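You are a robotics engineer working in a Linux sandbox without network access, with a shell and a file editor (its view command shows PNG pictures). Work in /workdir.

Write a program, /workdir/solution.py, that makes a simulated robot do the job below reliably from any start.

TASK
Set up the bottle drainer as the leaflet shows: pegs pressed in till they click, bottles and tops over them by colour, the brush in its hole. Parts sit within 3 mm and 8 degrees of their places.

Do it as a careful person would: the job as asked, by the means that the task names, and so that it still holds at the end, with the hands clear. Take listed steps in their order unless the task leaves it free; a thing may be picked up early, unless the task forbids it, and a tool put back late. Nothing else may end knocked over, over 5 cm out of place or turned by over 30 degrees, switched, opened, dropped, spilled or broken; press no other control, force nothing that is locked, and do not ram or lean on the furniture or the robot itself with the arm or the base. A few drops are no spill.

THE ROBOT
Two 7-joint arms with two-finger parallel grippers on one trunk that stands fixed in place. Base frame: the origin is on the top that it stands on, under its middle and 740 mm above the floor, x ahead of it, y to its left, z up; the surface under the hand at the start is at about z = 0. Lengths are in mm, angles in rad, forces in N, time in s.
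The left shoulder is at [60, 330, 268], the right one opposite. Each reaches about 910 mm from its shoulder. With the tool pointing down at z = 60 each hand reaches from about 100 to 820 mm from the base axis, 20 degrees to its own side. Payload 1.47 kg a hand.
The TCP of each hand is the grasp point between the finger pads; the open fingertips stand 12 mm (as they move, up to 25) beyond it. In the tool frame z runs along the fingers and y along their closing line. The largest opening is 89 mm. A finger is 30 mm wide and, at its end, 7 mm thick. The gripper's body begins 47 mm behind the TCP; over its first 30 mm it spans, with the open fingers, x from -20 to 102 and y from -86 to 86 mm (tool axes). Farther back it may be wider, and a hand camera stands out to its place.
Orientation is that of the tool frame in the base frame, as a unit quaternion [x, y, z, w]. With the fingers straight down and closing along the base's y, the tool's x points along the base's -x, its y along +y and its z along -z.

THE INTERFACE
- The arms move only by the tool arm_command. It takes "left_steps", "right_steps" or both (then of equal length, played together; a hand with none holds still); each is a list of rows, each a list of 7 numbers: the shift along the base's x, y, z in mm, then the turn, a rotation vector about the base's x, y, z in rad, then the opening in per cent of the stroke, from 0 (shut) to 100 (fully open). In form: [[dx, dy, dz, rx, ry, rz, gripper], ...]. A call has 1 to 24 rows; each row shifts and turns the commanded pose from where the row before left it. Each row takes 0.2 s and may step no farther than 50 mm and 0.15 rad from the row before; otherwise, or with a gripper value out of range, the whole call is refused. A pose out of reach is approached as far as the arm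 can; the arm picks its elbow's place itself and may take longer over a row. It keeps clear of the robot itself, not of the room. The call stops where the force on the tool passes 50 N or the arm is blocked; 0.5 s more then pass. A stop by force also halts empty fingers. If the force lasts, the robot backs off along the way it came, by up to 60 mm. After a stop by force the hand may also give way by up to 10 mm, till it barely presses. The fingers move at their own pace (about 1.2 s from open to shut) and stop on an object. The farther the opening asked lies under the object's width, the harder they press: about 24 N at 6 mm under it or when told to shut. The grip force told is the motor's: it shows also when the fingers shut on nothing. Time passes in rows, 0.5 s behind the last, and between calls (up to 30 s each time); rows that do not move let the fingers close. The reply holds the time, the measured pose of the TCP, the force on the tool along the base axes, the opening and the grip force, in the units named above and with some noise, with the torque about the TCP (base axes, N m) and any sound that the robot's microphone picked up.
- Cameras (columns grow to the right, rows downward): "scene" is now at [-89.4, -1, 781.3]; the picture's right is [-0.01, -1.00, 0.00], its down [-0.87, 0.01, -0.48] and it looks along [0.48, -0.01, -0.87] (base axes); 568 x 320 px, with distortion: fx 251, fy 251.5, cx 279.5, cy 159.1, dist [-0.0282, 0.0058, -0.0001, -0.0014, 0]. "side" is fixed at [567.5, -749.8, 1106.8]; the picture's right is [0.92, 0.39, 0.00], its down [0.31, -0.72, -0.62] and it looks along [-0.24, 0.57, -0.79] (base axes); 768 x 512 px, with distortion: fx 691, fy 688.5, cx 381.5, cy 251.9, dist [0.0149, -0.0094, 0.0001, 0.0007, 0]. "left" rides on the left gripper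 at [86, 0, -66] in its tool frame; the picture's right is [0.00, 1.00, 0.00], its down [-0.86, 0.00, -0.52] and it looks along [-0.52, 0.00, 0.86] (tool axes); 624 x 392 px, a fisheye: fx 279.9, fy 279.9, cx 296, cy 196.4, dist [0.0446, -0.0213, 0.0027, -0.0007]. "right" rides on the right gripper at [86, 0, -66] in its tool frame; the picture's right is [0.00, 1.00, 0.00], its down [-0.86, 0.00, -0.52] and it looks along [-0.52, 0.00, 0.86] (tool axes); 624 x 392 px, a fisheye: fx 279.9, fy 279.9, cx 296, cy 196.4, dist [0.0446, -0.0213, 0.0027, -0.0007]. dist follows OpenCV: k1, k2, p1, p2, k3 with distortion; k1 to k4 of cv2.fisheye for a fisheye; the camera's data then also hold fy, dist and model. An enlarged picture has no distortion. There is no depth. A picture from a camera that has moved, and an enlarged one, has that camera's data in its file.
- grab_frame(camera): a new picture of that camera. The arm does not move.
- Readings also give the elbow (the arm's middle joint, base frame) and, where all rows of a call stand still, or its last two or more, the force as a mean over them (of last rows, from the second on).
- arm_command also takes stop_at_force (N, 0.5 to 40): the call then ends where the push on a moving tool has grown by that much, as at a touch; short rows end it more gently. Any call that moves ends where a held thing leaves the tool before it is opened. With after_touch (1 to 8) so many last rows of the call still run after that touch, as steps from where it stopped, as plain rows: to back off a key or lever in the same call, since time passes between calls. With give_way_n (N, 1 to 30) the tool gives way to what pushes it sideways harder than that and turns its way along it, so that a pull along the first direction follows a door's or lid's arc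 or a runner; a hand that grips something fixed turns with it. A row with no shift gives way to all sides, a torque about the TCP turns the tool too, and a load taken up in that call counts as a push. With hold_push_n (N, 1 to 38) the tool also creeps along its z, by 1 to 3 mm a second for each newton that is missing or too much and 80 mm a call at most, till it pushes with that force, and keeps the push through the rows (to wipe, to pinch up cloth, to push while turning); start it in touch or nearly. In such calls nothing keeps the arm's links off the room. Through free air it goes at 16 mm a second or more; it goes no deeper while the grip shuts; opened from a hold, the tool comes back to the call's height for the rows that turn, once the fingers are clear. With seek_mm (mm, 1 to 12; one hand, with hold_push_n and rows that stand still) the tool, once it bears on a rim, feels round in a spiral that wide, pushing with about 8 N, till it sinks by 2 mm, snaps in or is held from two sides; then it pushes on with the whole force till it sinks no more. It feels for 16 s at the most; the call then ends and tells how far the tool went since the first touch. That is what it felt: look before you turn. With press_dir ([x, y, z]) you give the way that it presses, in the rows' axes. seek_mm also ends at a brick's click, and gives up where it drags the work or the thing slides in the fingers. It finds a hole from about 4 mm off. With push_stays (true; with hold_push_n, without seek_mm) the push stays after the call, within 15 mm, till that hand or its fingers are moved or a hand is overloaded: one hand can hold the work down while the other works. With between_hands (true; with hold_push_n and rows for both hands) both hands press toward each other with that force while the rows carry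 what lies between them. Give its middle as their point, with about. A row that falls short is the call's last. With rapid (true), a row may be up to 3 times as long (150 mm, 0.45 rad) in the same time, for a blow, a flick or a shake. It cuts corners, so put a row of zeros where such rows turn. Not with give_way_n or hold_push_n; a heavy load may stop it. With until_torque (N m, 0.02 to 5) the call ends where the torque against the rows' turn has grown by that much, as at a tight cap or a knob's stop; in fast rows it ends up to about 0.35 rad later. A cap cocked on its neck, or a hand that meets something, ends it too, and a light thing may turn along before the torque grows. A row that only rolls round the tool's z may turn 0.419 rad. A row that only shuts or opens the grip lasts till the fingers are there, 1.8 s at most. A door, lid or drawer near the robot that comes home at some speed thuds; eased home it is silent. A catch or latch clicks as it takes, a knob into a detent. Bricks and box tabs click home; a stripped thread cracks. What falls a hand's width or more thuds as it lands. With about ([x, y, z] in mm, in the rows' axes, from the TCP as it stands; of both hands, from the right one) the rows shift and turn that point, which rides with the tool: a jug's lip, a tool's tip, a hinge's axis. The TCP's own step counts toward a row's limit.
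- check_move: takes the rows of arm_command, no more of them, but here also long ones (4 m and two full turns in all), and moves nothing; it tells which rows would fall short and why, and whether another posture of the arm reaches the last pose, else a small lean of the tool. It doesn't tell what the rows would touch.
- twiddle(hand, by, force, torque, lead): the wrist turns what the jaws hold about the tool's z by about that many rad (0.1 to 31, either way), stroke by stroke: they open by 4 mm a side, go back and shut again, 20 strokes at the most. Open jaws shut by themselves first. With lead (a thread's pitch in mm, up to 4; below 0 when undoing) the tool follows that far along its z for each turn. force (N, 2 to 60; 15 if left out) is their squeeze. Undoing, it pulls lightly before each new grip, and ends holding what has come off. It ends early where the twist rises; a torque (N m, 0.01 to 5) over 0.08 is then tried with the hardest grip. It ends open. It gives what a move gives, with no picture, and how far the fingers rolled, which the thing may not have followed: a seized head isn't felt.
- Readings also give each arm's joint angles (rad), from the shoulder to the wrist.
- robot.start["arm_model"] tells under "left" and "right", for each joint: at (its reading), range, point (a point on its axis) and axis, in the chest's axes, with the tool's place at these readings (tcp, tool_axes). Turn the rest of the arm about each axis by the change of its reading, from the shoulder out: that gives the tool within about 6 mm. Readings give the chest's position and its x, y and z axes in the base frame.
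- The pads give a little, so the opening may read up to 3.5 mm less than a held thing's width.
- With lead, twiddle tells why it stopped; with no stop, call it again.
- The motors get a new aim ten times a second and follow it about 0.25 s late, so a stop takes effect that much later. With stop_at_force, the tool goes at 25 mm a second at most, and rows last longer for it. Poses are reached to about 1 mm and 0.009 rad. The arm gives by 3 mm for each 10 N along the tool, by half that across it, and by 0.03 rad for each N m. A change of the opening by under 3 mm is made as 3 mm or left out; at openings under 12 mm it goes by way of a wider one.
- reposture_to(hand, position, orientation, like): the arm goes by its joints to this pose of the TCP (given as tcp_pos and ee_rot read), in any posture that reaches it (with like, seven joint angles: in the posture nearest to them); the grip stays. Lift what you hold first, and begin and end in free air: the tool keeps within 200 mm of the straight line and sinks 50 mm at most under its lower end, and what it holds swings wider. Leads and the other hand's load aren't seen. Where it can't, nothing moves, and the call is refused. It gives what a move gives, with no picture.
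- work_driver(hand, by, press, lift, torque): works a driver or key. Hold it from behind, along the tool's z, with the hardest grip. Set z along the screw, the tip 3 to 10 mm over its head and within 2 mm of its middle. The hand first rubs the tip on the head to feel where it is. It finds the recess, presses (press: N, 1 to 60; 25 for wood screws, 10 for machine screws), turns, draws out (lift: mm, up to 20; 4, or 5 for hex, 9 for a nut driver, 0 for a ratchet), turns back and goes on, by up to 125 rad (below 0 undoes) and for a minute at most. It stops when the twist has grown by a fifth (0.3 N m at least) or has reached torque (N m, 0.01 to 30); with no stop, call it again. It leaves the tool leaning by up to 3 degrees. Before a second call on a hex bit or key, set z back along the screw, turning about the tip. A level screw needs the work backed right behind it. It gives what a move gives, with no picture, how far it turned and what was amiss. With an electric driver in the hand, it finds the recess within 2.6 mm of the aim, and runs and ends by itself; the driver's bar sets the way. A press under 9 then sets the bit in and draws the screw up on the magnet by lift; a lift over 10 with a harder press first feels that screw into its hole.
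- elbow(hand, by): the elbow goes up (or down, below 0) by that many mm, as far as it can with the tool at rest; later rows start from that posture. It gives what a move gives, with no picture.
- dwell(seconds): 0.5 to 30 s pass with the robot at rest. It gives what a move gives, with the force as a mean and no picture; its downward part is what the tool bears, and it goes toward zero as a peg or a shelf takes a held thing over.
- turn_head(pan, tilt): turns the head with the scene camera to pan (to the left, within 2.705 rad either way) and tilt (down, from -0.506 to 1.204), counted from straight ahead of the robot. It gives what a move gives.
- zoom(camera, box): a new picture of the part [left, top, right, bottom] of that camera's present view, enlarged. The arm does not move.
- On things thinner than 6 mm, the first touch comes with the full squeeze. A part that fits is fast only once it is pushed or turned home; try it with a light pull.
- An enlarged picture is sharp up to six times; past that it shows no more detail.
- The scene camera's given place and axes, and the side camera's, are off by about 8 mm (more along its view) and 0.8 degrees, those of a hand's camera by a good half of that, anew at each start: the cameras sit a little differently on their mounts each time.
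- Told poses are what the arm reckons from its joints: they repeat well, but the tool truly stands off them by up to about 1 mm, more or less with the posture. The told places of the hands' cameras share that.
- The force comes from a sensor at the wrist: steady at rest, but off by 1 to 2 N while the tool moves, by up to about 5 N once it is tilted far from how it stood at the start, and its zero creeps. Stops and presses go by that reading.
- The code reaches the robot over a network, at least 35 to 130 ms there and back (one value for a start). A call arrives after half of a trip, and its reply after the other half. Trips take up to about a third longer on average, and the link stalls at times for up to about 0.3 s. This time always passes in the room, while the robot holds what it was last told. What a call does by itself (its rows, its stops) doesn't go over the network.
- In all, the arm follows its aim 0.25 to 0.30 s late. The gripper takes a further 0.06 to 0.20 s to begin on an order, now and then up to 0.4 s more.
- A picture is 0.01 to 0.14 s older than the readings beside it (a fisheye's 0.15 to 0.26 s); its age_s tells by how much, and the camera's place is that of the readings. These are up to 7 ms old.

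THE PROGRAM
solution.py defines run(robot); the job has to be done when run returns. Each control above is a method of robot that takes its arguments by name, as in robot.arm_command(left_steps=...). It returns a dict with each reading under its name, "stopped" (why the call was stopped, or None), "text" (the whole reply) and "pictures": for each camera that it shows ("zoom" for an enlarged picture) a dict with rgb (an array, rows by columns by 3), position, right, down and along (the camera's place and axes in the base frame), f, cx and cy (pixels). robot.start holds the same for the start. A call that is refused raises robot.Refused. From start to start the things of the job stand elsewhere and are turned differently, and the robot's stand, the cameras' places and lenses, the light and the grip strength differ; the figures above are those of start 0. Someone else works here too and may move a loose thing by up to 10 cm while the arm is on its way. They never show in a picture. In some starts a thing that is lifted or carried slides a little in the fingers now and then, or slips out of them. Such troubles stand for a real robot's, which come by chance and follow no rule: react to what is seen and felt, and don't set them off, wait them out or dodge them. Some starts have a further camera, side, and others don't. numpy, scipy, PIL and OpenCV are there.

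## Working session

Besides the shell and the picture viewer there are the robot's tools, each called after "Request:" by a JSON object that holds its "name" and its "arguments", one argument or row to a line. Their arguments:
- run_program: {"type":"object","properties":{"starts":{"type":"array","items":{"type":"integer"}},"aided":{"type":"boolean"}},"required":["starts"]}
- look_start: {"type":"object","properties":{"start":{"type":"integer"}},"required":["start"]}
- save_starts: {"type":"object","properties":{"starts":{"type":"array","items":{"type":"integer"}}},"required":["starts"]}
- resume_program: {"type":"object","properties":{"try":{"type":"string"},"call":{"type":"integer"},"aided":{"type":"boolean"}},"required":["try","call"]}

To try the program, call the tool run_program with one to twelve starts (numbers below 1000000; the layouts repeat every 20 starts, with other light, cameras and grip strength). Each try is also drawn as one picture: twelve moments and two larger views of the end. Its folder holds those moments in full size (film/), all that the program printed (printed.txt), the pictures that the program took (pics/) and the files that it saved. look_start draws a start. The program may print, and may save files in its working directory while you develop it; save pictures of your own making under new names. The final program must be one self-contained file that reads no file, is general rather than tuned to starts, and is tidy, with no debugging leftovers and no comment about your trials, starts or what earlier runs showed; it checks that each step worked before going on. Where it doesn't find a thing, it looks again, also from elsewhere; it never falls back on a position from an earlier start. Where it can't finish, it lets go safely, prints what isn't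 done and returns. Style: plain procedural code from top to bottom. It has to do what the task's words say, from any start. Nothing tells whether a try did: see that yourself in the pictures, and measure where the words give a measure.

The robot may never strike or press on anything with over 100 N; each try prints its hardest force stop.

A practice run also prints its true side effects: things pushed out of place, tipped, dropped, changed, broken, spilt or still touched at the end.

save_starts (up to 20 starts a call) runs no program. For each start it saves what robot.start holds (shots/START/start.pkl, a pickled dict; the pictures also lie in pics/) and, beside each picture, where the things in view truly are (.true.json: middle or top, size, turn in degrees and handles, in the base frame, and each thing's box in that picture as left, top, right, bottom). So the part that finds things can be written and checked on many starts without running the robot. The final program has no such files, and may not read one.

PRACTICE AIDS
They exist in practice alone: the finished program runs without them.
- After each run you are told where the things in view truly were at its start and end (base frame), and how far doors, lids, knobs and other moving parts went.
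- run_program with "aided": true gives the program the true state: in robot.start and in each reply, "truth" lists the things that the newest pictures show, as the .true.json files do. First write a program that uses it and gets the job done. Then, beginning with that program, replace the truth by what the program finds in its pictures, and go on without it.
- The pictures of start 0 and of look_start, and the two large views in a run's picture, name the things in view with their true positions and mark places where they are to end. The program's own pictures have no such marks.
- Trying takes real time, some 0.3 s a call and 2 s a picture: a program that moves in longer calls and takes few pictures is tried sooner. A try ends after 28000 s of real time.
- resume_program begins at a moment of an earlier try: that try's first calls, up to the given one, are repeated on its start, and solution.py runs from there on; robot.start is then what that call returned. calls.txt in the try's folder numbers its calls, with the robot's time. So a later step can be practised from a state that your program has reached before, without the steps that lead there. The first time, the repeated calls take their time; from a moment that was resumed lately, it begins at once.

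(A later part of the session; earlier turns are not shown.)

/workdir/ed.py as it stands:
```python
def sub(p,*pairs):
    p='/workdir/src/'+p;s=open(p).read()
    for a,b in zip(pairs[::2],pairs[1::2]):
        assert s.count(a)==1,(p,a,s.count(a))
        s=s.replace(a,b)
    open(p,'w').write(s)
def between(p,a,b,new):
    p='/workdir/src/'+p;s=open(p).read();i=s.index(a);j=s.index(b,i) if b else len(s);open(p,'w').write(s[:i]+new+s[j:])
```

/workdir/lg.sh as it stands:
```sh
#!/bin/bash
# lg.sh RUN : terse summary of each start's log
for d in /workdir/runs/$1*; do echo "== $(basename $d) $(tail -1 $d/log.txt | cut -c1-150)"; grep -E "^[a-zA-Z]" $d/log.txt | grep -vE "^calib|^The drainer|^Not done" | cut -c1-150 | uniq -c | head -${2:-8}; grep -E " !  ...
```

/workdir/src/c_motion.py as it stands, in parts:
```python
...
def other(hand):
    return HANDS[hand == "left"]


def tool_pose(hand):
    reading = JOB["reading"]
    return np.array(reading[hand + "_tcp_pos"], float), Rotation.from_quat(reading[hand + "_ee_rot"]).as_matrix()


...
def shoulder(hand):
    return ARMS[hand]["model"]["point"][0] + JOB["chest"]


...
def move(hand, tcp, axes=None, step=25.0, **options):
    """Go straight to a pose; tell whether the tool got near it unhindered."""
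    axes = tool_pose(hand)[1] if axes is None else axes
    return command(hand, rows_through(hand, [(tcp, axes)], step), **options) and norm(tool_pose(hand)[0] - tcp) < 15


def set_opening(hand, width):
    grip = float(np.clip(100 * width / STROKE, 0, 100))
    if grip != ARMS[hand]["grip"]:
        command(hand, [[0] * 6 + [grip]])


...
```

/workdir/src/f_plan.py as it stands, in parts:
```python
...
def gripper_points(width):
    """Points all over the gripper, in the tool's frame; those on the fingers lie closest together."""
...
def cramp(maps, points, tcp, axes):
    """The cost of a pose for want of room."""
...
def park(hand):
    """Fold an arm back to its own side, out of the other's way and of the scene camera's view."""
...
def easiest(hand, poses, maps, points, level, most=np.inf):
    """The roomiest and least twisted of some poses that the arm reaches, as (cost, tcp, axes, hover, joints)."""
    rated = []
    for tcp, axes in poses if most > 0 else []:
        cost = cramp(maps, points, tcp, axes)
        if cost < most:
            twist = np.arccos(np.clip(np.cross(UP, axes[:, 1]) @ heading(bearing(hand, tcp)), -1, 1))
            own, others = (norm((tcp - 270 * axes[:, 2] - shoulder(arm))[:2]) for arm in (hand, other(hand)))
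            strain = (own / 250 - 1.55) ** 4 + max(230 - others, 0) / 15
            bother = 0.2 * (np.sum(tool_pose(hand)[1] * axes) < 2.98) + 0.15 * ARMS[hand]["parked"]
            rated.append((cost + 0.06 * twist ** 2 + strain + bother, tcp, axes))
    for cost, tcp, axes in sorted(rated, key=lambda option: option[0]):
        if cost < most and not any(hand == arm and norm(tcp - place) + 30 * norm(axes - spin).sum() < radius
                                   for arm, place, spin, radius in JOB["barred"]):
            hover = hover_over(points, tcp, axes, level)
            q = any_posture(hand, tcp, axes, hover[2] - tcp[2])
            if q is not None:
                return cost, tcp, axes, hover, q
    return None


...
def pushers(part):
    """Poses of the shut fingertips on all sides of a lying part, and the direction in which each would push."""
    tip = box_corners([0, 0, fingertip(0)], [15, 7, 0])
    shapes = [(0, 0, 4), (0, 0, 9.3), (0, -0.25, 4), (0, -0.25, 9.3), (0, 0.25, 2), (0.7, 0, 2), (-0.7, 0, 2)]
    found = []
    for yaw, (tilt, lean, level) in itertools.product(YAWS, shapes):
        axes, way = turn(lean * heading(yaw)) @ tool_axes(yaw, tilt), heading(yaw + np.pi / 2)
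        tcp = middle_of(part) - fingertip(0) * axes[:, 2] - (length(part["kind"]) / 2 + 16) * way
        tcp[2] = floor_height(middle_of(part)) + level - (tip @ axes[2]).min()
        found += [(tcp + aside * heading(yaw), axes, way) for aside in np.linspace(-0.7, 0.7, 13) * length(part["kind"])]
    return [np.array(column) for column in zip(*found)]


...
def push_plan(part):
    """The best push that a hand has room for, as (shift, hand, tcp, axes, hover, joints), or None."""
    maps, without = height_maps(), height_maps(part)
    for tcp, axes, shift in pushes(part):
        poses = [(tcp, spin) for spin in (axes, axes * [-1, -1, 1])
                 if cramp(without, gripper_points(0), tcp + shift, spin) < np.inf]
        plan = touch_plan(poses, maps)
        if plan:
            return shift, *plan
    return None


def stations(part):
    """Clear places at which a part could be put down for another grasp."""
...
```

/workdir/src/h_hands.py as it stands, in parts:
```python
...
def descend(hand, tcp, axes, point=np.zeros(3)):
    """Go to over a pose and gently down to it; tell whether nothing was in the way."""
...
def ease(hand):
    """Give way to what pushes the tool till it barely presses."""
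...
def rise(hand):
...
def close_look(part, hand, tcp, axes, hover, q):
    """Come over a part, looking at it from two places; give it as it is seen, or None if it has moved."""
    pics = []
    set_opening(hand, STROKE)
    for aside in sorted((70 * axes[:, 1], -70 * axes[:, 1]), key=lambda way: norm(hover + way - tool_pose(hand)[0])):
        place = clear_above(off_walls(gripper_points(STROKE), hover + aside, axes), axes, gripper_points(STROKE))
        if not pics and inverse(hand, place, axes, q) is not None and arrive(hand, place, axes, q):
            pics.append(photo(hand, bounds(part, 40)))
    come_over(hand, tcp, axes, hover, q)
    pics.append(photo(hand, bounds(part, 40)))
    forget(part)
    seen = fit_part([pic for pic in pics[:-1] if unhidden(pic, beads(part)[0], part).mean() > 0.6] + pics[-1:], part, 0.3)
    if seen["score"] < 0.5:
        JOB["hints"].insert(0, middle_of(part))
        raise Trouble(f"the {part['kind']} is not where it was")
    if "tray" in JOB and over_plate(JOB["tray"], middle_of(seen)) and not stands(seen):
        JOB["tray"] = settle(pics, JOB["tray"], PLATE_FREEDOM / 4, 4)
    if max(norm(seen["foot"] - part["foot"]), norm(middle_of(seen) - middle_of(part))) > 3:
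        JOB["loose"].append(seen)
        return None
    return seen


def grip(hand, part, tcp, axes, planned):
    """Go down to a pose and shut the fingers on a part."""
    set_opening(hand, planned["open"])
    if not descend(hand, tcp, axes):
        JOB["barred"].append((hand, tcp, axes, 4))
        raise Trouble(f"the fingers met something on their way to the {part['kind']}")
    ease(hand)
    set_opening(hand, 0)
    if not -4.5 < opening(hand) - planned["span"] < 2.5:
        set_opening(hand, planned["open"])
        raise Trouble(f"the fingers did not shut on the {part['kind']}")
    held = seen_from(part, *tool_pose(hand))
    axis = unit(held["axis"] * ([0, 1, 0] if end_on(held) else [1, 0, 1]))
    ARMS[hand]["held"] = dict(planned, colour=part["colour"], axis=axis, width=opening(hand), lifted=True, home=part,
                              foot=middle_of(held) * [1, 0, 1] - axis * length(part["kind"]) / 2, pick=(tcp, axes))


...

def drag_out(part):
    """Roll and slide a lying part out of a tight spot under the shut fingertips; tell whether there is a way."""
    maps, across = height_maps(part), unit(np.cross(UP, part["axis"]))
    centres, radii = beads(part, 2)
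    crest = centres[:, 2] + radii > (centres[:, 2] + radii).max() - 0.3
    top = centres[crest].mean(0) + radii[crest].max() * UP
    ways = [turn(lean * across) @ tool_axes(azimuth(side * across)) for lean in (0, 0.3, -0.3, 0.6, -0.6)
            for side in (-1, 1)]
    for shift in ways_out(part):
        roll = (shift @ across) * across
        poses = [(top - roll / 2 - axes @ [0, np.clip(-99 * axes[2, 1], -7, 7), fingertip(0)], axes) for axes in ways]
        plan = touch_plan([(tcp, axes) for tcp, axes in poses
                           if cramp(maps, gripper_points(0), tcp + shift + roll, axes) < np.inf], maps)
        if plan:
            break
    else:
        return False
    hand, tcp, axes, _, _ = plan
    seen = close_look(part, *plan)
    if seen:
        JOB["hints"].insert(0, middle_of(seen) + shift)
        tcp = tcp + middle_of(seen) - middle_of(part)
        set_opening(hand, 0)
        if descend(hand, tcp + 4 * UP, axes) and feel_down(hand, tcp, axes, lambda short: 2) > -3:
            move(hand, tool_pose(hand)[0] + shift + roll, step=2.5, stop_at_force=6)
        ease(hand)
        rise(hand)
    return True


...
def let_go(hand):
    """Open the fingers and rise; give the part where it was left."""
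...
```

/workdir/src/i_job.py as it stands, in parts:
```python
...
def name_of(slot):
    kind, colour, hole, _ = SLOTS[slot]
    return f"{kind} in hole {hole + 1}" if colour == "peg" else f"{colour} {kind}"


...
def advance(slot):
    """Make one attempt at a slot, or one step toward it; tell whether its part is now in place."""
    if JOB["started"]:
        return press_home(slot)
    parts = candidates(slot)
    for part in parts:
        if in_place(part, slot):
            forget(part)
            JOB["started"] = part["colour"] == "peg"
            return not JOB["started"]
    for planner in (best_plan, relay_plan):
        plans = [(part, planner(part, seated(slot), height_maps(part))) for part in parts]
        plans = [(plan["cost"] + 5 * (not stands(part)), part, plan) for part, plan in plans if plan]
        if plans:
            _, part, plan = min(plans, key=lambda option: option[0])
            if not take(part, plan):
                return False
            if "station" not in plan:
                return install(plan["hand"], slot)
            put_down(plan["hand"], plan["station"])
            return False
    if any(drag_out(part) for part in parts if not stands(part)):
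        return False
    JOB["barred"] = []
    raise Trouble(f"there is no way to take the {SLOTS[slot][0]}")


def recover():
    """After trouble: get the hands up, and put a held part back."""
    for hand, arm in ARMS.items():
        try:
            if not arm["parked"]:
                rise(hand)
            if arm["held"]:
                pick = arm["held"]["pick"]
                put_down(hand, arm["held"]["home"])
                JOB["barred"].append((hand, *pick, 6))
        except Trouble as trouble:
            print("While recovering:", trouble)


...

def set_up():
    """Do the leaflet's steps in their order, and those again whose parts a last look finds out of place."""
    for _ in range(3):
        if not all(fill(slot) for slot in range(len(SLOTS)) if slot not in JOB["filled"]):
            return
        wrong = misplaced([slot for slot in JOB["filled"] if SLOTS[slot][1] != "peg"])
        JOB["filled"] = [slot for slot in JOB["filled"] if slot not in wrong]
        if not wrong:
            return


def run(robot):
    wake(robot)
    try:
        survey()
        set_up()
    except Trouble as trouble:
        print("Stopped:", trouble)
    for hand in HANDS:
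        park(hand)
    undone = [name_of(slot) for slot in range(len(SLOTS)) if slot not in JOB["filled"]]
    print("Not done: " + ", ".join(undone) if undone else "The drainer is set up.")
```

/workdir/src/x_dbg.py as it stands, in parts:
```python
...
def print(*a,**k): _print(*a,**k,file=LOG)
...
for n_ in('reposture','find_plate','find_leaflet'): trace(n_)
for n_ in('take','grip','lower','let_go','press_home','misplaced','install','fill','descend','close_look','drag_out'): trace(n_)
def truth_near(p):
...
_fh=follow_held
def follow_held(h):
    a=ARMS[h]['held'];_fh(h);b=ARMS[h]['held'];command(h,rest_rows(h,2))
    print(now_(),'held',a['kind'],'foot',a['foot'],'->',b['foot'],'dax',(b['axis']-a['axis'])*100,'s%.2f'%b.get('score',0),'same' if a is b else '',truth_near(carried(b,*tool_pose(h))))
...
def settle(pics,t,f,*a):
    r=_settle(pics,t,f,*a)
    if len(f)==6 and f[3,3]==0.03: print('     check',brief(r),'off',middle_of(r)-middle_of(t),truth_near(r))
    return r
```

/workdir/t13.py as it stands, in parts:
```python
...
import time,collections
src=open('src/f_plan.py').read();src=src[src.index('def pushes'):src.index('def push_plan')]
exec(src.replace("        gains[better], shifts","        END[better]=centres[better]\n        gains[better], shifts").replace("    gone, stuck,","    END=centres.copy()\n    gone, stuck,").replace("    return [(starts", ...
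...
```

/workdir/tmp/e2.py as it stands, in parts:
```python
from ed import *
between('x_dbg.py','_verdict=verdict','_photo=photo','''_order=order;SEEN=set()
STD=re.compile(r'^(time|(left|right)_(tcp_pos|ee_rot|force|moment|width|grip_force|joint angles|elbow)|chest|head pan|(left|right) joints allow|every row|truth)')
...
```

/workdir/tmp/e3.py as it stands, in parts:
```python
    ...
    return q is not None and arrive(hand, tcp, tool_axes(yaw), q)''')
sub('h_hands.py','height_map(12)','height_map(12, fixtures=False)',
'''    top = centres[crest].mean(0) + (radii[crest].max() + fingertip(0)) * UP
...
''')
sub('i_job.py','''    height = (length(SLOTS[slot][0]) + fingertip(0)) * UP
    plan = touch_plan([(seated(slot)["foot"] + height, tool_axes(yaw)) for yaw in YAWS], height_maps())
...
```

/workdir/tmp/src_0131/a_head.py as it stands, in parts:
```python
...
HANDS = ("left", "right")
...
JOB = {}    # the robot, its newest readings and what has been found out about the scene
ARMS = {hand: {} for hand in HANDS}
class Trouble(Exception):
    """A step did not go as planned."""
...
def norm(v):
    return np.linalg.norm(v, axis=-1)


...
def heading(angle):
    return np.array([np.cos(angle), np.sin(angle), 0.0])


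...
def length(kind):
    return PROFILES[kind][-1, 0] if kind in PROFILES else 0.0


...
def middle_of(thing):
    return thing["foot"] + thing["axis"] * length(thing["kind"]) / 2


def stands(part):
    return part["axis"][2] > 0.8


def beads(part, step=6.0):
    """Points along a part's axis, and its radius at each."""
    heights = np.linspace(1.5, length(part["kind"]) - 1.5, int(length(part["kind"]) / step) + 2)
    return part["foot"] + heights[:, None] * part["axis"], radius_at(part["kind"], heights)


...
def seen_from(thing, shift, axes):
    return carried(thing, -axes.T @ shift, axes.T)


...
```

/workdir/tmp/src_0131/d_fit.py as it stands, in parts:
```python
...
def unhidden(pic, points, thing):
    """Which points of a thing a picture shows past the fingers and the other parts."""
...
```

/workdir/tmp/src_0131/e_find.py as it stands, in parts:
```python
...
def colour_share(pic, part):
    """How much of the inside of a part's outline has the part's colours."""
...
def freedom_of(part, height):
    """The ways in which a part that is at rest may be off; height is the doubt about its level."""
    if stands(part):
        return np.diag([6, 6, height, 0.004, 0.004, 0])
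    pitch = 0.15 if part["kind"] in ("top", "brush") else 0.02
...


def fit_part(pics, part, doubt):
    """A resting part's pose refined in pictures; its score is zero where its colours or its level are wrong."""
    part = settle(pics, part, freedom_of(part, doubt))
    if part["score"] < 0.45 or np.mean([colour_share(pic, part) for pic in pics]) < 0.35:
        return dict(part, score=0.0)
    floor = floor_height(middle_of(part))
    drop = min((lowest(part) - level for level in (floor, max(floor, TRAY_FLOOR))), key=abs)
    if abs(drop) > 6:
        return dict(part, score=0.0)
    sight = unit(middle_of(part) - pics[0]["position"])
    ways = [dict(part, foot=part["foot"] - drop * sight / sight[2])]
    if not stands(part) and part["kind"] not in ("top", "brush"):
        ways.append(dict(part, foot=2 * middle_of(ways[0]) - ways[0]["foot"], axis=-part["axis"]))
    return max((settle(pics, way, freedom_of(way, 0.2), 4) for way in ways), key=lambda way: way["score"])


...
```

```bash
cd /workdir && cat > tmp/e.py <<'E'
from ed import *
sub('f_plan.py','''                 if cramp(without, gripper_points(0), tcp + shift, spin) < np.inf]''',
'''                 if spin[2, 0] > -0.1 and cramp(without, gripper_points(0), tcp + shift, spin) < np.inf]''',
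'''            own, others = (norm((tcp - 270 * axes[:, 2] - shoulder(arm))[:2]) for arm in (hand, other(hand)))
            strain = (own / 250 - 1.55) ** 4 + max(230 - others, 0) / 15
''','''            wrist = tcp - 270 * axes[:, 2]
            others = norm((np.array([tcp, wrist]) - shoulder(other(hand)))[:, :2]).min()
            strain = (norm((wrist - shoulder(hand))[:2]) / 250 - 1.55) ** 4 + max(230 - others, 0) / 15
''',
'''        found += [(tcp + aside * heading(yaw), axes, way) for aside in np.linspace(-0.7, 0.7, 13) * length(part["kind"])]
''','''        found += [(tcp + share * length(part["kind"]) * heading(yaw), axes, way) for share in np.linspace(-0.7, 0.7, 13)]
''')
sub('e_find.py','''    """A resting part's pose refined in pictures; its score is zero where its colours or its level are wrong."""
    part = settle(pics, part, freedom_of(part, doubt))
    if part["score"] < 0.45 or np.mean([colour_share(pic, part) for pic in pics]) < 0.35:
''','''    """A resting part's pose refined in pictures; its score is zero where its colours or its level are wrong.

    A part that was seen before and whose outline is still there needn't show its colours.
    """
    before, part = part, settle(pics, part, freedom_of(part, doubt))
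    same = "score" in before and part["score"] > 0.75 and norm(middle_of(part) - middle_of(before)) < 6
    if part["score"] < 0.45 or not same and np.mean([colour_share(pic, part) for pic in pics]) < 0.35:
''')
between('h_hands.py','def drag_out(part):','def follow_held','''def push_out(part):
    """Push a lying part out of a tight spot with the shut fingertips; tell whether there is a way to."""
    shoved = "tray" in JOB and norm(JOB["tray"]["foot"] - JOB.setdefault("tray_was", JOB["tray"]["foot"])) > 25
    plan = None if shoved or stands(part) else push_plan(part)
    if not plan:
        return False
    shift, hand, tcp, axes, *_ = plan
    seen = close_look(part, *plan[1:])
    if seen:
        JOB["hints"].insert(0, middle_of(seen) + shift)
        JOB["barred"].append((hand, tcp, axes, 12))
        JOB["fumbles"] = 0
        set_opening(hand, 0)
        if descend(hand, tcp + (middle_of(seen) - middle_of(part)) * [1, 1, 0], axes):
            move(hand, tool_pose(hand)[0] + shift, step=2, stop_at_force=3)
        ease(hand)
        rise(hand)
    return True


''')
sub('h_hands.py','''        JOB["hints"].insert(0, middle_of(part))
        raise Trouble(f"the {part['kind']} is not where it was")''','''        JOB["hints"].insert(0, middle_of(part))
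        JOB["barred"].append((hand, tcp, axes, 12))
        raise Trouble(f"the {part['kind']} is not where it was")''',
'''    seen = fit_part([pic for pic in pics[:-1] if unhidden(pic, beads(part)[0], part).mean() > 0.6] + pics[-1:], part, 0.3)
''','''    pics[:-1] = [pic for pic in pics[:-1] if unhidden(pic, beads(part)[0], part).mean() > 0.6]
    seen = fit_part(pics, part, 0.3)
''',
'''    set_opening(hand, planned["open"])
    if not descend(hand, tcp, axes):
''','''    set_opening(hand, planned["open"])
    JOB["fumbles"] += 1
    if not descend(hand, tcp, axes):
''',
'''    held = seen_from(part, *tool_pose(hand))
''','''    JOB["fumbles"], held = 0, seen_from(part, *tool_pose(hand))
''')
sub('i_job.py','''    for planner in (best_plan, relay_plan):
''','''    if JOB["fumbles"] > 1 and any(push_out(part) for part in parts):
        return False
    for planner in (best_plan, relay_plan):
''','''    if any(drag_out(part) for part in parts if not stands(part)):''','''    if any(push_out(part) for part in parts):''')
between('i_job.py','def recover():','def set_up','''def put_back(hand):
    """Put a held part back where it was taken, else at another clear place, else right under the hand."""
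    held = ARMS[hand]["held"]
    JOB["barred"].append((hand, *held["pick"], 6))
    for goal in [held["home"], *itertools.islice(stations(held["home"]), 0, 40, 5)]:
        if ARMS[hand]["held"]:
            attempt(put_down, hand, goal)
    if ARMS[hand]["held"]:
        move(hand, tool_pose(hand)[0] * [1, 1, 0], step=5, stop_at_force=3)
        JOB["hints"].insert(0, middle_of(let_go(hand)))


def attempt(action, *arguments):
    """Do something that may fail without harm to what follows."""
    try:
        action(*arguments)
    except Trouble as trouble:
        print("While clearing up:", trouble)


def recover():
    """After trouble: get the hands up and empty."""
    for hand, arm in ARMS.items():
        if not arm["parked"]:
            attempt(rise, hand)
        if arm["held"]:
            attempt(put_back, hand)


def fill(slot):
    """Do one step of the leaflet; tell whether it worked."""
    JOB.update(barred=[], started=False, fumbles=0)
    for _ in range(20):
        try:
            if advance(slot):
                JOB["filled"].append(slot)
                return True
        except Trouble as trouble:
            print(f"{name_of(slot)}: {trouble}")
            recover()
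    return False


''')
sub('i_job.py','''    for hand in HANDS:
        park(hand)
    undone''','''    recover()
    for hand in HANDS:
        attempt(park, hand)
    undone''')
sub('x_dbg.py',"'drag_out'","'push_out','push_plan'")
E
./py tmp/e.py; ./build.sh src/x_dbg.py; grep -n "def set_up" -B3 src/i_job.py
```

```text
182-    return False
183-
184-
185:def set_up():
```

Request:
{"name": "run_program", "arguments": {
  "starts": [40,41,53,50,59,49,46,42],
  "aided": true
}}

```text
start 40: the program ran to its end; ended at 1509 s after 1026 calls; force stops 0; side effects: none; picture: runs/027_start40/film.png
truly, at the start (base frame, mm): drainer base middle [294.0, -50.0, 14.0], turned -176.0 degrees; pink baby bottle middle [347.0, -344.0, 57.0], turned -78.0 degrees; pink bottle top middle [414.0, -239.0, 30.0], turned -78.0 degrees; green baby bottle middle [433.0, -325.0, 57.0], turned -78.0 degrees; green bottle top middle [214.0, -265.0, 30.0], turned -129.0 degrees; blue baby bottle middle [241.0, -365.0, 57.0], turned 169.0 degrees; blue bottle top middle [328.0, -258.0, 30.0], turned -78.0 degrees; teat brush middle [446.0, 292.0, 79.0], turned -87.0 degrees; long peg middle [358.0, 343.0, 54.0], turned -87.0 degrees; long peg middle [361.0, 288.0, 54.0], turned -87.0 degrees; long peg middle [363.0, 233.0, 54.0], turned -87.0 degrees; short peg middle [253.0, 364.0, 11.0], turned -19.0 degrees; short peg middle [225.0, 310.0, 11.0], turned 104.0 degrees; short peg middle [273.0, 229.0, 24.0], turned -87.0 degrees; cream tray middle [338.0, -301.0, 6.0], turned -78.0 degrees; grey tray middle [351.0, 288.0, 13.0], turned -87.0 degrees
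truly, at the end (base frame, mm): drainer base middle [293.0, -48.0, 14.0], turned -176.0 degrees; pink baby bottle middle [406.0, -78.0, 80.0], turned -83.0 degrees; pink bottle top middle [400.0, -2.0, 53.0], turned -76.0 degrees; green baby bottle middle [325.0, -83.0, 80.0], turned -93.0 degrees; green bottle top middle [320.0, -7.0, 53.0], turned -98.0 degrees; blue baby bottle middle [246.0, -89.0, 80.0], turned 169.0 degrees; blue bottle top middle [241.0, -12.0, 53.0], turned -32.0 degrees; teat brush middle [172.0, -56.0, 82.0], turned -43.0 degrees; long peg middle [325.0, -82.0, 64.0], turned -27.0 degrees; long peg middle [246.0, -88.0, 63.0], turned -80.0 degrees; long peg middle [405.0, -77.0, 63.0], turned -89.0 degrees; short peg middle [240.0, -12.0, 34.0], turned 46.0 degrees; short peg middle [320.0, -6.0, 33.0], turned -57.0 degrees; short peg middle [400.0, -1.0, 33.0], turned -91.0 degrees; yellow tea towel middle [288.0, -587.0, 28.0], its own corners [[285.0, -630.0, 1.0], [256.0, -708.0, 1.0], [338.0, -592.0, 1.0], [334.0, -452.0, 1.0]], 19% lying open; orange t-shirt middle [158.0, 714.0, 32.0], its own corners (two of the hem, then the upper outer ends) [[71.0, 706.0, 2.0], [144.0, 719.0, 1.0], [204.0, 616.0, 1.0], [100.0, 790.0, 1.0]], the middle of its top edge [246.0, 691.0, 2.0], 21% lying open

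start 41: the program ran to its end; ended at 1401 s after 954 calls; force stops 0; side effects: none; picture: runs/027_start41/film.png
truly, at the start (base frame, mm): drainer base middle [385.0, 42.0, 14.0], turned -88.0 degrees; pink baby bottle middle [337.0, -326.0, 57.0], turned -86.0 degrees; pink bottle top middle [418.0, -232.0, 30.0], turned -86.0 degrees; green baby bottle middle [425.0, -320.0, 57.0], turned -86.0 degrees; green bottle top middle [230.0, -233.0, 30.0], turned 75.0 degrees; blue baby bottle middle [225.0, -321.0, 57.0], turned 107.0 degrees; blue bottle top middle [330.0, -239.0, 30.0], turned -86.0 degrees; teat brush middle [435.0, 330.0, 79.0], turned -90.0 degrees; long peg middle [350.0, 385.0, 54.0], turned -90.0 degrees; long peg middle [350.0, 330.0, 54.0], turned -90.0 degrees; long peg middle [350.0, 275.0, 54.0], turned -90.0 degrees; short peg middle [260.0, 385.0, 24.0], turned -90.0 degrees; short peg middle [257.0, 357.0, 11.0], turned -45.0 degrees; short peg middle [260.0, 275.0, 24.0], turned -90.0 degrees; drainer leaflet middle [609.0, 22.0, 133.0], turned -88.0 degrees; cream tray middle [334.0, -282.0, 6.0], turned -86.0 degrees
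truly, at the end (base frame, mm): drainer base middle [380.0, 45.0, 14.0], turned -87.0 degrees; pink baby bottle middle [411.0, 157.0, 80.0], turned -89.0 degrees; pink bottle top middle [335.0, 152.0, 53.0], turned -30.0 degrees; green baby bottle middle [415.0, 76.0, 80.0], turned -82.0 degrees; green bottle top middle [339.0, 72.0, 53.0], turned -165.0 degrees; blue baby bottle middle [417.0, -5.0, 80.0], turned -142.0 degrees; blue bottle top middle [342.0, -8.0, 53.0], turned 10.0 degrees; teat brush middle [385.0, -74.0, 82.0], turned -120.0 degrees; long peg middle [414.0, 77.0, 63.0], turned -90.0 degrees; long peg middle [418.0, -3.0, 63.0], turned 165.0 degrees; long peg middle [411.0, 157.0, 63.0], turned -90.0 degrees; short peg middle [338.0, 74.0, 33.0], turned 135.0 degrees; short peg middle [342.0, -6.0, 33.0], turned 121.0 degrees; short peg middle [335.0, 154.0, 33.0], turned -30.0 degrees; glass brush middle [350.0, -735.0, 99.0], turned -90.0 degrees; yellow tea towel middle [288.0, -537.0, 28.0], its own corners [[285.0, -580.0, 1.0], [256.0, -658.0, 1.0], [338.0, -542.0, 1.0], [334.0, -403.0, 1.0]], 19% lying open

start 53: the program ran to its end; ended at 2004 s after 1318 calls; force stops 0; side effects: none; picture: runs/027_start53/film.png
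truly, at the start (base frame, mm): drainer base middle [315.0, -228.0, 14.0], turned -23.0 degrees; pink baby bottle middle [340.0, -554.0, 57.0], turned -90.0 degrees; pink bottle top middle [428.0, -466.0, 30.0], turned -90.0 degrees; green baby bottle middle [428.0, -554.0, 57.0], turned -90.0 degrees; green bottle top middle [227.0, -462.0, 30.0], turned -172.0 degrees; blue baby bottle middle [53.0, -523.0, 53.0], turned 32.0 degrees; blue bottle top middle [340.0, -466.0, 30.0], turned -90.0 degrees; teat brush middle [435.0, 80.0, 79.0], turned -90.0 degrees; long peg middle [350.0, 135.0, 54.0], turned -90.0 degrees; long peg middle [350.0, 80.0, 54.0], turned -90.0 degrees; long peg middle [350.0, 25.0, 54.0], turned -90.0 degrees; short peg middle [235.0, 160.0, 11.0], turned -18.0 degrees; short peg middle [220.0, 78.0, 11.0], turned -131.0 degrees; short peg middle [260.0, 25.0, 24.0], turned -90.0 degrees; drainer leaflet middle [611.0, -152.0, 133.0], turned -90.0 degrees; cream tray middle [340.0, -510.0, 6.0], turned -90.0 degrees
truly, at the end (base frame, mm): drainer base middle [313.0, -228.0, 14.0], turned -23.0 degrees; pink baby bottle middle [227.0, -151.0, 80.0], turned -90.0 degrees; pink bottle top middle [197.0, -223.0, 53.0], turned 0.0 degrees; green baby bottle middle [302.0, -183.0, 80.0], turned -90.0 degrees; green bottle top middle [270.0, -254.0, 53.0], turned 165.0 degrees; blue baby bottle middle [373.0, -215.0, 80.0], turned -163.0 degrees; blue bottle top middle [344.0, -283.0, 53.0], turned -135.0 degrees; teat brush middle [423.0, -275.0, 82.0], turned -90.0 degrees; long peg middle [300.0, -183.0, 63.0], turned -45.0 degrees; long peg middle [373.0, -214.0, 63.0], turned -90.0 degrees; long peg middle [226.0, -151.0, 63.0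], turned -89.0 degrees; short peg middle [343.0, -284.0, 33.0], turned -46.0 degrees; short peg middle [270.0, -253.0, 33.0], turned -60.0 degrees; short peg middle [196.0, -221.0, 33.0], turned -106.0 degrees; orange t-shirt middle [159.0, 514.0, 32.0], its own corners (two of the hem, then the upper outer ends) [[71.0, 506.0, 2.0], [144.0, 519.0, 1.0], [204.0, 416.0, 1.0], [100.0, 590.0, 1.0]], the middle of its top edge [246.0, 491.0, 2.0], 21% lying open; cream tray middle [343.0, -508.0, 6.0], turned -90.0 degrees

start 50: the program ran to its end; ended at 1388 s after 925 calls; force stops 0; side effects: none; picture: runs/027_start50/film.png
truly, at the start (base frame, mm): drainer base middle [300.0, 149.0, 14.0], turned -33.0 degrees; pink baby bottle middle [353.0, -195.0, 57.0], turned -90.0 degrees; pink bottle top middle [440.0, -106.0, 30.0], turned -90.0 degrees; green baby bottle middle [441.0, -194.0, 57.0], turned -90.0 degrees; green bottle top middle [136.0, -173.0, 26.0], turned 120.0 degrees; blue baby bottle middle [235.0, -214.0, 57.0], turned -95.0 degrees; blue bottle top middle [352.0, -107.0, 30.0], turned -90.0 degrees; teat brush middle [449.0, 448.0, 79.0], turned -87.0 degrees; long peg middle [362.0, 499.0, 54.0], turned -87.0 degrees; long peg middle [364.0, 444.0, 54.0], turned -87.0 degrees; long peg middle [367.0, 389.0, 54.0], turned -87.0 degrees; short peg middle [244.0, 520.0, 11.0], turned -22.0 degrees; short peg middle [256.0, 415.0, 11.0], turned -45.0 degrees; short peg middle [277.0, 384.0, 24.0], turned -87.0 degrees; drainer leaflet middle [615.0, 135.0, 133.0], turned -90.0 degrees; grey tray middle [354.0, 443.0, 13.0], turned -87.0 degrees
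truly, at the end (base frame, mm): drainer base middle [297.0, 151.0, 14.0], turned -33.0 degrees; pink baby bottle middle [224.0, 240.0, 80.0], turned -89.0 degrees; pink bottle top middle [182.0, 178.0, 53.0], turned 0.0 degrees; green baby bottle middle [290.0, 197.0, 80.0], turned -89.0 degrees; green bottle top middle [249.0, 133.0, 53.0], turned -90.0 degrees; blue baby bottle middle [358.0, 155.0, 80.0], turned -95.0 degrees; blue bottle top middle [317.0, 90.0, 53.0], turned -90.0 degrees; teat brush middle [397.0, 86.0, 82.0], turned -132.0 degrees; long peg middle [224.0, 241.0, 63.0], turned -177.0 degrees; long peg middle [358.0, 154.0, 63.0], turned -80.0 degrees; long peg middle [291.0, 198.0, 63.0], turned 167.0 degrees; short peg middle [317.0, 91.0, 33.0], turned -105.0 degrees; short peg middle [250.0, 134.0, 33.0], turned -32.0 degrees; short peg middle [182.0, 177.0, 33.0], turned -162.0 degrees; glass brush middle [350.0, -635.0, 99.0], turned -90.0 degrees; steel beaker middle [265.0, -635.0, 57.0], turned -90.0 degrees

start 59: the program ran to its end; ended at 1252 s after 864 calls; force stops 0; side effects: none; picture: runs/027_start59/film.png
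truly, at the start (base frame, mm): drainer base middle [249.0, 32.0, 14.0], turned 42.0 degrees; pink baby bottle middle [290.0, -304.0, 57.0], turned -90.0 degrees; pink bottle top middle [378.0, -216.0, 30.0], turned -90.0 degrees; green baby bottle middle [378.0, -304.0, 57.0], turned -90.0 degrees; green bottle top middle [58.0, -226.0, 26.0], turned -87.0 degrees; blue baby bottle middle [206.0, -333.0, 57.0], turned -141.0 degrees; blue bottle top middle [290.0, -216.0, 30.0], turned -90.0 degrees; teat brush middle [385.0, 337.0, 79.0], turned -92.0 degrees; long peg middle [302.0, 396.0, 54.0], turned -92.0 degrees; long peg middle [300.0, 341.0, 54.0], turned -92.0 degrees; long peg middle [297.0, 286.0, 54.0], turned -92.0 degrees; short peg middle [216.0, 380.0, 11.0], turned 168.0 degrees; short peg middle [181.0, 319.0, 11.0], turned -163.0 degrees; short peg middle [207.0, 290.0, 24.0], turned -92.0 degrees; drainer leaflet middle [555.0, 2.0, 133.0], turned -90.0 degrees; cream tray middle [290.0, -260.0, 6.0], turned -90.0 degrees
truly, at the end (base frame, mm): drainer base middle [247.0, 35.0, 14.0], turned 41.0 degrees; pink baby bottle middle [140.0, -11.0, 80.0], turned -90.0 degrees; pink bottle top middle [191.0, -70.0, 53.0], turned -165.0 degrees; green baby bottle middle [201.0, 43.0, 80.0], turned 60.0 degrees; green bottle top middle [251.0, -16.0, 53.0], turned -176.0 degrees; blue baby bottle middle [260.0, 95.0, 80.0], turned -127.0 degrees; blue bottle top middle [311.0, 37.0, 53.0], turned -120.0 degrees; teat brush middle [338.0, 114.0, 82.0], turned -94.0 degrees; long peg middle [201.0, 42.0, 64.0], turned 133.0 degrees; long peg middle [261.0, 95.0, 63.0], turned -93.0 degrees; long peg middle [140.0, -11.0, 63.0], turned -93.0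 degrees; short peg middle [311.0, 37.0, 33.0], turned 89.0 degrees; short peg middle [250.0, -15.0, 33.0], turned 16.0 degrees; short peg middle [190.0, -68.0, 33.0], turned -92.0 degrees; glass brush middle [300.0, -735.0, 99.0], turned -90.0 degrees; yellow tea towel middle [238.0, -537.0, 28.0], its own corners [[235.0, -580.0, 1.0], [206.0, -658.0, 1.0], [288.0, -542.0, 1.0], [284.0, -402.0, 1.0]], 19% lying open

start 49: the program ran to its end; ended at 1408 s after 937 calls; force stops 2, the hardest at 50 N; side effects: none; picture: runs/027_start49/film.png
truly, at the start (base frame, mm): drainer base middle [262.0, 77.0, 14.0], turned 15.0 degrees; pink baby bottle middle [303.0, -286.0, 57.0], turned -87.0 degrees; pink bottle top middle [387.0, -195.0, 30.0], turned -87.0 degrees; green baby bottle middle [391.0, -283.0, 57.0], turned -87.0 degrees; green bottle top middle [116.0, -246.0, 26.0], turned 12.0 degrees; blue baby bottle middle [195.0, -315.0, 57.0], turned -111.0 degrees; blue bottle top middle [299.0, -199.0, 30.0], turned -87.0 degrees; teat brush middle [389.0, 352.0, 79.0], turned -82.0 degrees; long peg middle [297.0, 395.0, 54.0], turned -82.0 degrees; long peg middle [305.0, 340.0, 54.0], turned -82.0 degrees; long peg middle [312.0, 286.0, 54.0], turned -82.0 degrees; short peg middle [186.0, 412.0, 11.0], turned -171.0 degrees; short peg middle [238.0, 354.0, 11.0], turned -135.0 degrees; short peg middle [223.0, 274.0, 24.0], turned -82.0 degrees; drainer leaflet middle [560.0, 24.0, 133.0], turned -90.0 degrees; grey tray middle [295.0, 339.0, 13.0], turned -82.0 degrees
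truly, at the end (base frame, mm): drainer base middle [258.0, 82.0, 14.0], turned 13.0 degrees; pink baby bottle middle [142.0, 91.0, 80.0], turned -88.0 degrees; pink bottle top middle [159.0, 18.0, 53.0], turned 0.0 degrees; green baby bottle middle [221.0, 109.0, 80.0], turned -147.0 degrees; green bottle top middle [238.0, 35.0, 53.0], turned -97.0 degrees; blue baby bottle middle [299.0, 129.0, 80.0], turned -112.0 degrees; blue bottle top middle [315.0, 55.0, 53.0], turned 30.0 degrees; teat brush middle [374.0, 110.0, 82.0], turned -81.0 degrees; long peg middle [220.0, 110.0, 63.0], turned 174.0 degrees; long peg middle [298.0, 129.0, 63.0], turned -80.0 degrees; long peg middle [142.0, 92.0, 63.0], turned -85.0 degrees; short peg middle [316.0, 55.0, 33.0], turned -92.0 degrees; short peg middle [238.0, 36.0, 33.0], turned -1.0 degrees; short peg middle [160.0, 18.0, 34.0], turned -88.0 degrees; glass brush middle [300.0, -735.0, 99.0], turned -90.0 degrees; yellow tea towel middle [238.0, -537.0, 28.0], its own corners [[235.0, -580.0, 1.0], [206.0, -658.0, 1.0], [288.0, -542.0, 1.0], [284.0, -403.0, 1.0]], 19% lying open

start 46: the program ran to its end; ended at 1240 s after 861 calls; force stops 1, the hardest at 50 N; side effects: none; picture: runs/027_start46/film.png
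truly, at the start (base frame, mm): drainer base middle [280.0, -67.0, 14.0], turned 6.0 degrees; pink baby bottle middle [356.0, -347.0, 57.0], turned -89.0 degrees; pink bottle top middle [443.0, -258.0, 30.0], turned -89.0 degrees; green baby bottle middle [444.0, -346.0, 57.0], turned -89.0 degrees; green bottle top middle [267.0, -260.0, 30.0], turned -89.0 degrees; blue baby bottle middle [177.0, -359.0, 53.0], turned 113.0 degrees; blue bottle top middle [355.0, -259.0, 30.0], turned -89.0 degrees; teat brush middle [444.0, 285.0, 79.0], turned -88.0 degrees; long peg middle [356.0, 336.0, 54.0], turned -88.0 degrees; long peg middle [359.0, 281.0, 54.0], turned -88.0 degrees; long peg middle [361.0, 226.0, 54.0], turned -88.0 degrees; short peg middle [328.0, 319.0, 11.0], turned -72.0 degrees; short peg middle [289.0, 267.0, 11.0], turned 45.0 degrees; short peg middle [271.0, 223.0, 24.0], turned -88.0 degrees; drainer leaflet middle [615.0, -15.0, 133.0], turned -90.0 degrees; grey tray middle [349.0, 281.0, 13.0], turned -88.0 degrees
truly, at the end (base frame, mm): drainer base middle [278.0, -64.0, 14.0], turned 5.0 degrees; pink baby bottle middle [166.0, -38.0, 80.0], turned -89.0 degrees; pink bottle top middle [171.0, -115.0, 53.0], turned 75.0 degrees; green baby bottle middle [245.0, -32.0, 80.0], turned -90.0 degrees; green bottle top middle [252.0, -108.0, 53.0], turned -164.0 degrees; blue baby bottle middle [324.0, -23.0, 80.0], turned 111.0 degrees; blue bottle top middle [332.0, -100.0, 53.0], turned -149.0 degrees; teat brush middle [402.0, -57.0, 82.0], turned -29.0 degrees; long peg middle [245.0, -31.0, 63.0], turned -29.0 degrees; long peg middle [324.0, -23.0, 63.0], turned -87.0 degrees; long peg middle [165.0, -38.0, 63.0], turned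 -88.0 degrees; short peg middle [252.0, -107.0, 33.0], turned -15.0 degrees; short peg middle [332.0, -99.0, 33.0], turned -46.0 degrees; short peg middle [172.0, -114.0, 33.0], turned -87.0 degrees; yellow tea towel middle [288.0, -587.0, 28.0], its own corners [[285.0, -630.0, 1.0], [256.0, -708.0, 1.0], [338.0, -592.0, 1.0], [334.0, -452.0, 1.0]], 19% lying open; orange t-shirt middle [158.0, 714.0, 32.0], its own corners (two of the hem, then the upper outer ends) [[71.0, 706.0, 2.0], [144.0, 719.0, 1.0], [204.0, 616.0, 1.0], [100.0, 790.0, 1.0]], the middle of its top edge [246.0, 691.0, 2.0], 21% lying open

start 42: the program ran to its end; ended at 1103 s after 767 calls; force stops 0; side effects: none; picture: runs/027_start42/film.png
truly, at the start (base frame, mm): drainer base middle [278.0, 49.0, 14.0], turned -132.0 degrees; pink baby bottle middle [293.0, -311.0, 57.0], turned -90.0 degrees; pink bottle top middle [381.0, -224.0, 30.0], turned -90.0 degrees; green baby bottle middle [381.0, -312.0, 57.0], turned -90.0 degrees; green bottle top middle [119.0, -233.0, 26.0], turned 71.0 degrees; blue baby bottle middle [182.0, -343.0, 57.0], turned -4.0 degrees; blue bottle top middle [293.0, -223.0, 30.0], turned -90.0 degrees; teat brush middle [385.0, 330.0, 79.0], turned -90.0 degrees; long peg middle [300.0, 385.0, 54.0], turned -90.0 degrees; long peg middle [300.0, 330.0, 54.0], turned -90.0 degrees; long peg middle [300.0, 275.0, 54.0], turned -90.0 degrees; short peg middle [255.0, 370.0, 11.0], turned 132.0 degrees; short peg middle [210.0, 330.0, 24.0], turned -90.0 degrees; short peg middle [210.0, 275.0, 24.0], turned -90.0 degrees; drainer leaflet middle [559.0, 4.0, 133.0], turned -89.0 degrees; cream tray middle [293.0, -267.0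, 6.0], turned -90.0 degrees
truly, at the end (base frame, mm): drainer base middle [272.0, 52.0, 14.0], turned -131.0 degrees; pink baby bottle middle [372.0, 112.0, 80.0], turned -91.0 degrees; pink bottle top middle [312.0, 162.0, 53.0], turned 15.0 degrees; green baby bottle middle [319.0, 51.0, 80.0], turned -135.0 degrees; green bottle top middle [261.0, 101.0, 53.0], turned -169.0 degrees; blue baby bottle middle [267.0, -10.0, 80.0], turned 56.0 degrees; blue bottle top middle [210.0, 40.0, 53.0], turned -15.0 degrees; teat brush middle [195.0, -38.0, 82.0], turned -90.0 degrees; long peg middle [319.0, 52.0, 63.0], turned -89.0 degrees; long peg middle [268.0, -9.0, 63.0], turned -89.0 degrees; long peg middle [371.0, 113.0, 63.0], turned -89.0 degrees; short peg middle [209.0, 41.0, 34.0], turned -119.0 degrees; short peg middle [261.0, 101.0, 33.0], turned -90.0 degrees; short peg middle [314.0, 162.0, 33.0], turned -89.0 degrees; glass brush middle [300.0, -735.0, 99.0], turned -90.0 degrees; yellow tea towel middle [238.0, -537.0, 28.0], its own corners [[235.0, -580.0, 1.0], [206.0, -658.0, 1.0], [288.0, -542.0, 1.0], [284.0, -402.0, 1.0]], 19% lying open
```

```bash
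cd /workdir; ./lg.sh 027 10
```

```text
== 027_start40 The drainer is set up.
      1 short peg in hole 5: the fingers did not shut on the short peg
      1 short peg in hole 5: the short peg is not where it was
== 027_start41 The drainer is set up.
      1 short peg in hole 6: the left hand does not get over that place
== 027_start42 The drainer is set up.
== 027_start46 The drainer is set up.
      1 short peg in hole 5: the short peg is not where it was
  705 #492   ! snap stopped in row 1 (right hand): the force on the tool passed its limit at 50 N (the reading [330.7 -99.6  76.8] [-0.4 -1.4  2.8]
== 027_start49 The drainer is set up.
      1 pink top: the fingers did not shut on the top
  491 #338   ! snap stopped in row 1 (right hand): the force on the tool passed its limit at 50 N (the reading [236.5  37.2  77.1] [-0.1 -0.7  0.7]
  659 #451   ! snap stopped in row 1 (left hand): the force on the tool passed its limit at 50 N (the readings [316.3  53.9  77.2] [-0.2  0.6  1.6]
== 027_start50 The drainer is set up.
== 027_start53 The drainer is set up.
      1 short peg in hole 5: the short peg cannot be carried there
      3 While clearing up: the short peg cannot be carried there
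      2 green top: the top does not go into its place
 1771 #1154   ! None stopped in row 9 (right hand): the force on the tool changed by as much as was asked; the  [ 227.7 -465.3   38.4] [1.1 0.  1.1]
== 027_start59 The drainer is set up.
      1 short peg in hole 6: the fingers met something on their way to the short peg
```

```bash
cd /workdir; awk '/fill \(3\)/{p=1} /fill \(4\)/{exit} p' runs/027_start53/log.txt | grep -vE "photo|^        " | cut -c1-235 | head -70
```

```text
  583 #395 fill (3) -> True
  583 #395 PLAN pe short peg m[219.6  78.9  10.9] a[68. 73.  0.] s0.83 right cost 2.9 w19 pick ([227.4  87.3  33.9],yaw47/t-23) place ([ 280.7 -272.7   51.2],yaw120/t67) 
  588 #397 reposture (left,[150. 540. 380.],yaw-109/t0,[-0.1 -1.  -0.5  2.2 -0.4  1.9 -2.4]) -> None
  601 #404 close_look (pe short peg m[219.6  78.9  10.9] a[68. 73.  0.] s0.83,right,[227.4  87.3  33.9],yaw47/t-23,[227.4  87.3 154. ],[ 1.1  0.3 -0.   1.8  0.1  1.4  0.3]) -> pe short peg m[221.3  77.8  11. ] a[67. 74. -0.] s0.91
  614 #412 descend (right,[229.   86.2  33.9],yaw48/t-23) -> True
  615 #413 grip (right,pe short peg m[221.3  77.8  11. ] a[67. 74. -0.] s0.91,[229.   86.2  33.9],yaw48/t-23, short peg m[-1.7  0.  25.6] a[ 92.  -0. -39.] s0.00) -> None
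  618 #415 take (pe short peg m[219.6  78.9  10.9] a[68. 73.  0.] s0.83,{}) -> True
  618 #415 install (right,4) RAISED the short peg cannot be carried there
short peg in hole 5: the short peg cannot be carried there
While clearing up: the short peg cannot be carried there
While clearing up: the short peg cannot be carried there
While clearing up: the short peg cannot be carried there
  629 #421 held short peg foot [-19.1   0.   32.8] -> [-19.4   0.2  32.8] dax [-0.4  0.  -0.9] s0.81  TRUE d[-1.2  0.9  0.3] tilt89 z[125.0, 142.0]
  637 #424 descend (right,[405.4  18.3  37.3],yaw-60/t-23,[-19.4   0.2  32.8]) -> True
  640 #429 feel 2.9:1,-0,-0 1.3:1,-0,-0 -0.1:1,-0,0 dxy [-0.   0.2] 
  640 #429 lower (right,pe short peg m[399.9  27.5  10.9] a[ 50. -87.   0.] s0.91) -> -0.1
  646 #433 let_go (right) -> pe short peg m[399.6  27.8  10.9] a[ 50. -87.  -1.] s0.00
  646 #433 PLAN pe short peg m[399.6  27.8  10.9] a[ 50. -87.  -1.] s1.00 right cost 0.6 w23 pick ([408.   13.2  32.6],yaw120/t48) place ([ 284.7 -268.3   56.3],yaw-45/t-42) 
  659 #440 close_look (pe short peg m[399.6  27.8  10.9] a[ 50. -87.  -1.] s1.00,right,[408.   13.2  32.6],yaw120/t48,[408.   13.2 152.9],[ 0.6  0.2 -0.1  2.1  1.   1.1 -2.3]) -> pe short peg m[400.9  27.9  11. ] a[ 49. -87.  -0.] s0.8
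  670 #445 descend (right,[409.1  13.2  32.7],yaw119/t48) -> True
  671 #446 grip (right,pe short peg m[400.9  27.9  11. ] a[ 49. -87.  -0.] s0.89,[409.1  13.2  32.7],yaw119/t48, short peg m[-5.1 -0.  27. ] a[-67.   0. -74.] s0.00) -> None
  674 #448 take (pe short peg m[399.6  27.8  10.9] a[ 50. -87.  -1.] s1.00,{}) -> True
  682 #454 held short peg foot [ 7.9  0.  41.9] -> [ 8.9  0.5 42. ] dax [-0.1  0.   0.1] s0.88  TRUE d[-0.4  0.6 -0.2] tilt1 z[130.0, 170.0]
  693 #462 descend (right,[ 286.  -268.6   68.3],yaw-45/t-42,[ 8.9  0.5 42. ]) -> True
  700 #472 feel 16.2:1,0,0 14.4:1,0,0 13.1:1,0,0 12.0:0,0,0 10.4:0,-0,1 8.9:0,1,3 7.5:0,1,3 6.4:2,0,3 dxy [-0.2 -0.1] 
  704 #477 lower (right,pe short peg m[ 270.6 -254.    33. ] a[  0.   0. 100.] s0.00,True) -> 6.4
  709 #481 let_go (right) -> pe short peg m[ 270.4 -254.1   39.7] a[ -0.   1. 100.] s0.00
  709 #481 install (right,4) -> False
  722 #488 descend (right,[ 270.4 -253.3   91.4],yaw15/t0) -> True
  731 #501   ! snap None [ 271.9 -253.5   77.2] [ 0.  -0.6 11. ]
  732 #501 feel 12.6:1,-1,-0 11.3:1,-1,-0 9.3:1,-1,-0 8.0:1,-1,-0 6.8:1,-1,-0 6.3:1,-1,3 5.7:1,-1,5 5.0:0,-1,7 4.6:0,-1,8 4.1:-0,-1,10 3.7:-1,-2,13 3.6:-1,-4,18 -0.2:0,-1,11 dxy [ 1.5 -0.2] CLICK
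  736 #505 press_home (4) -> True
```

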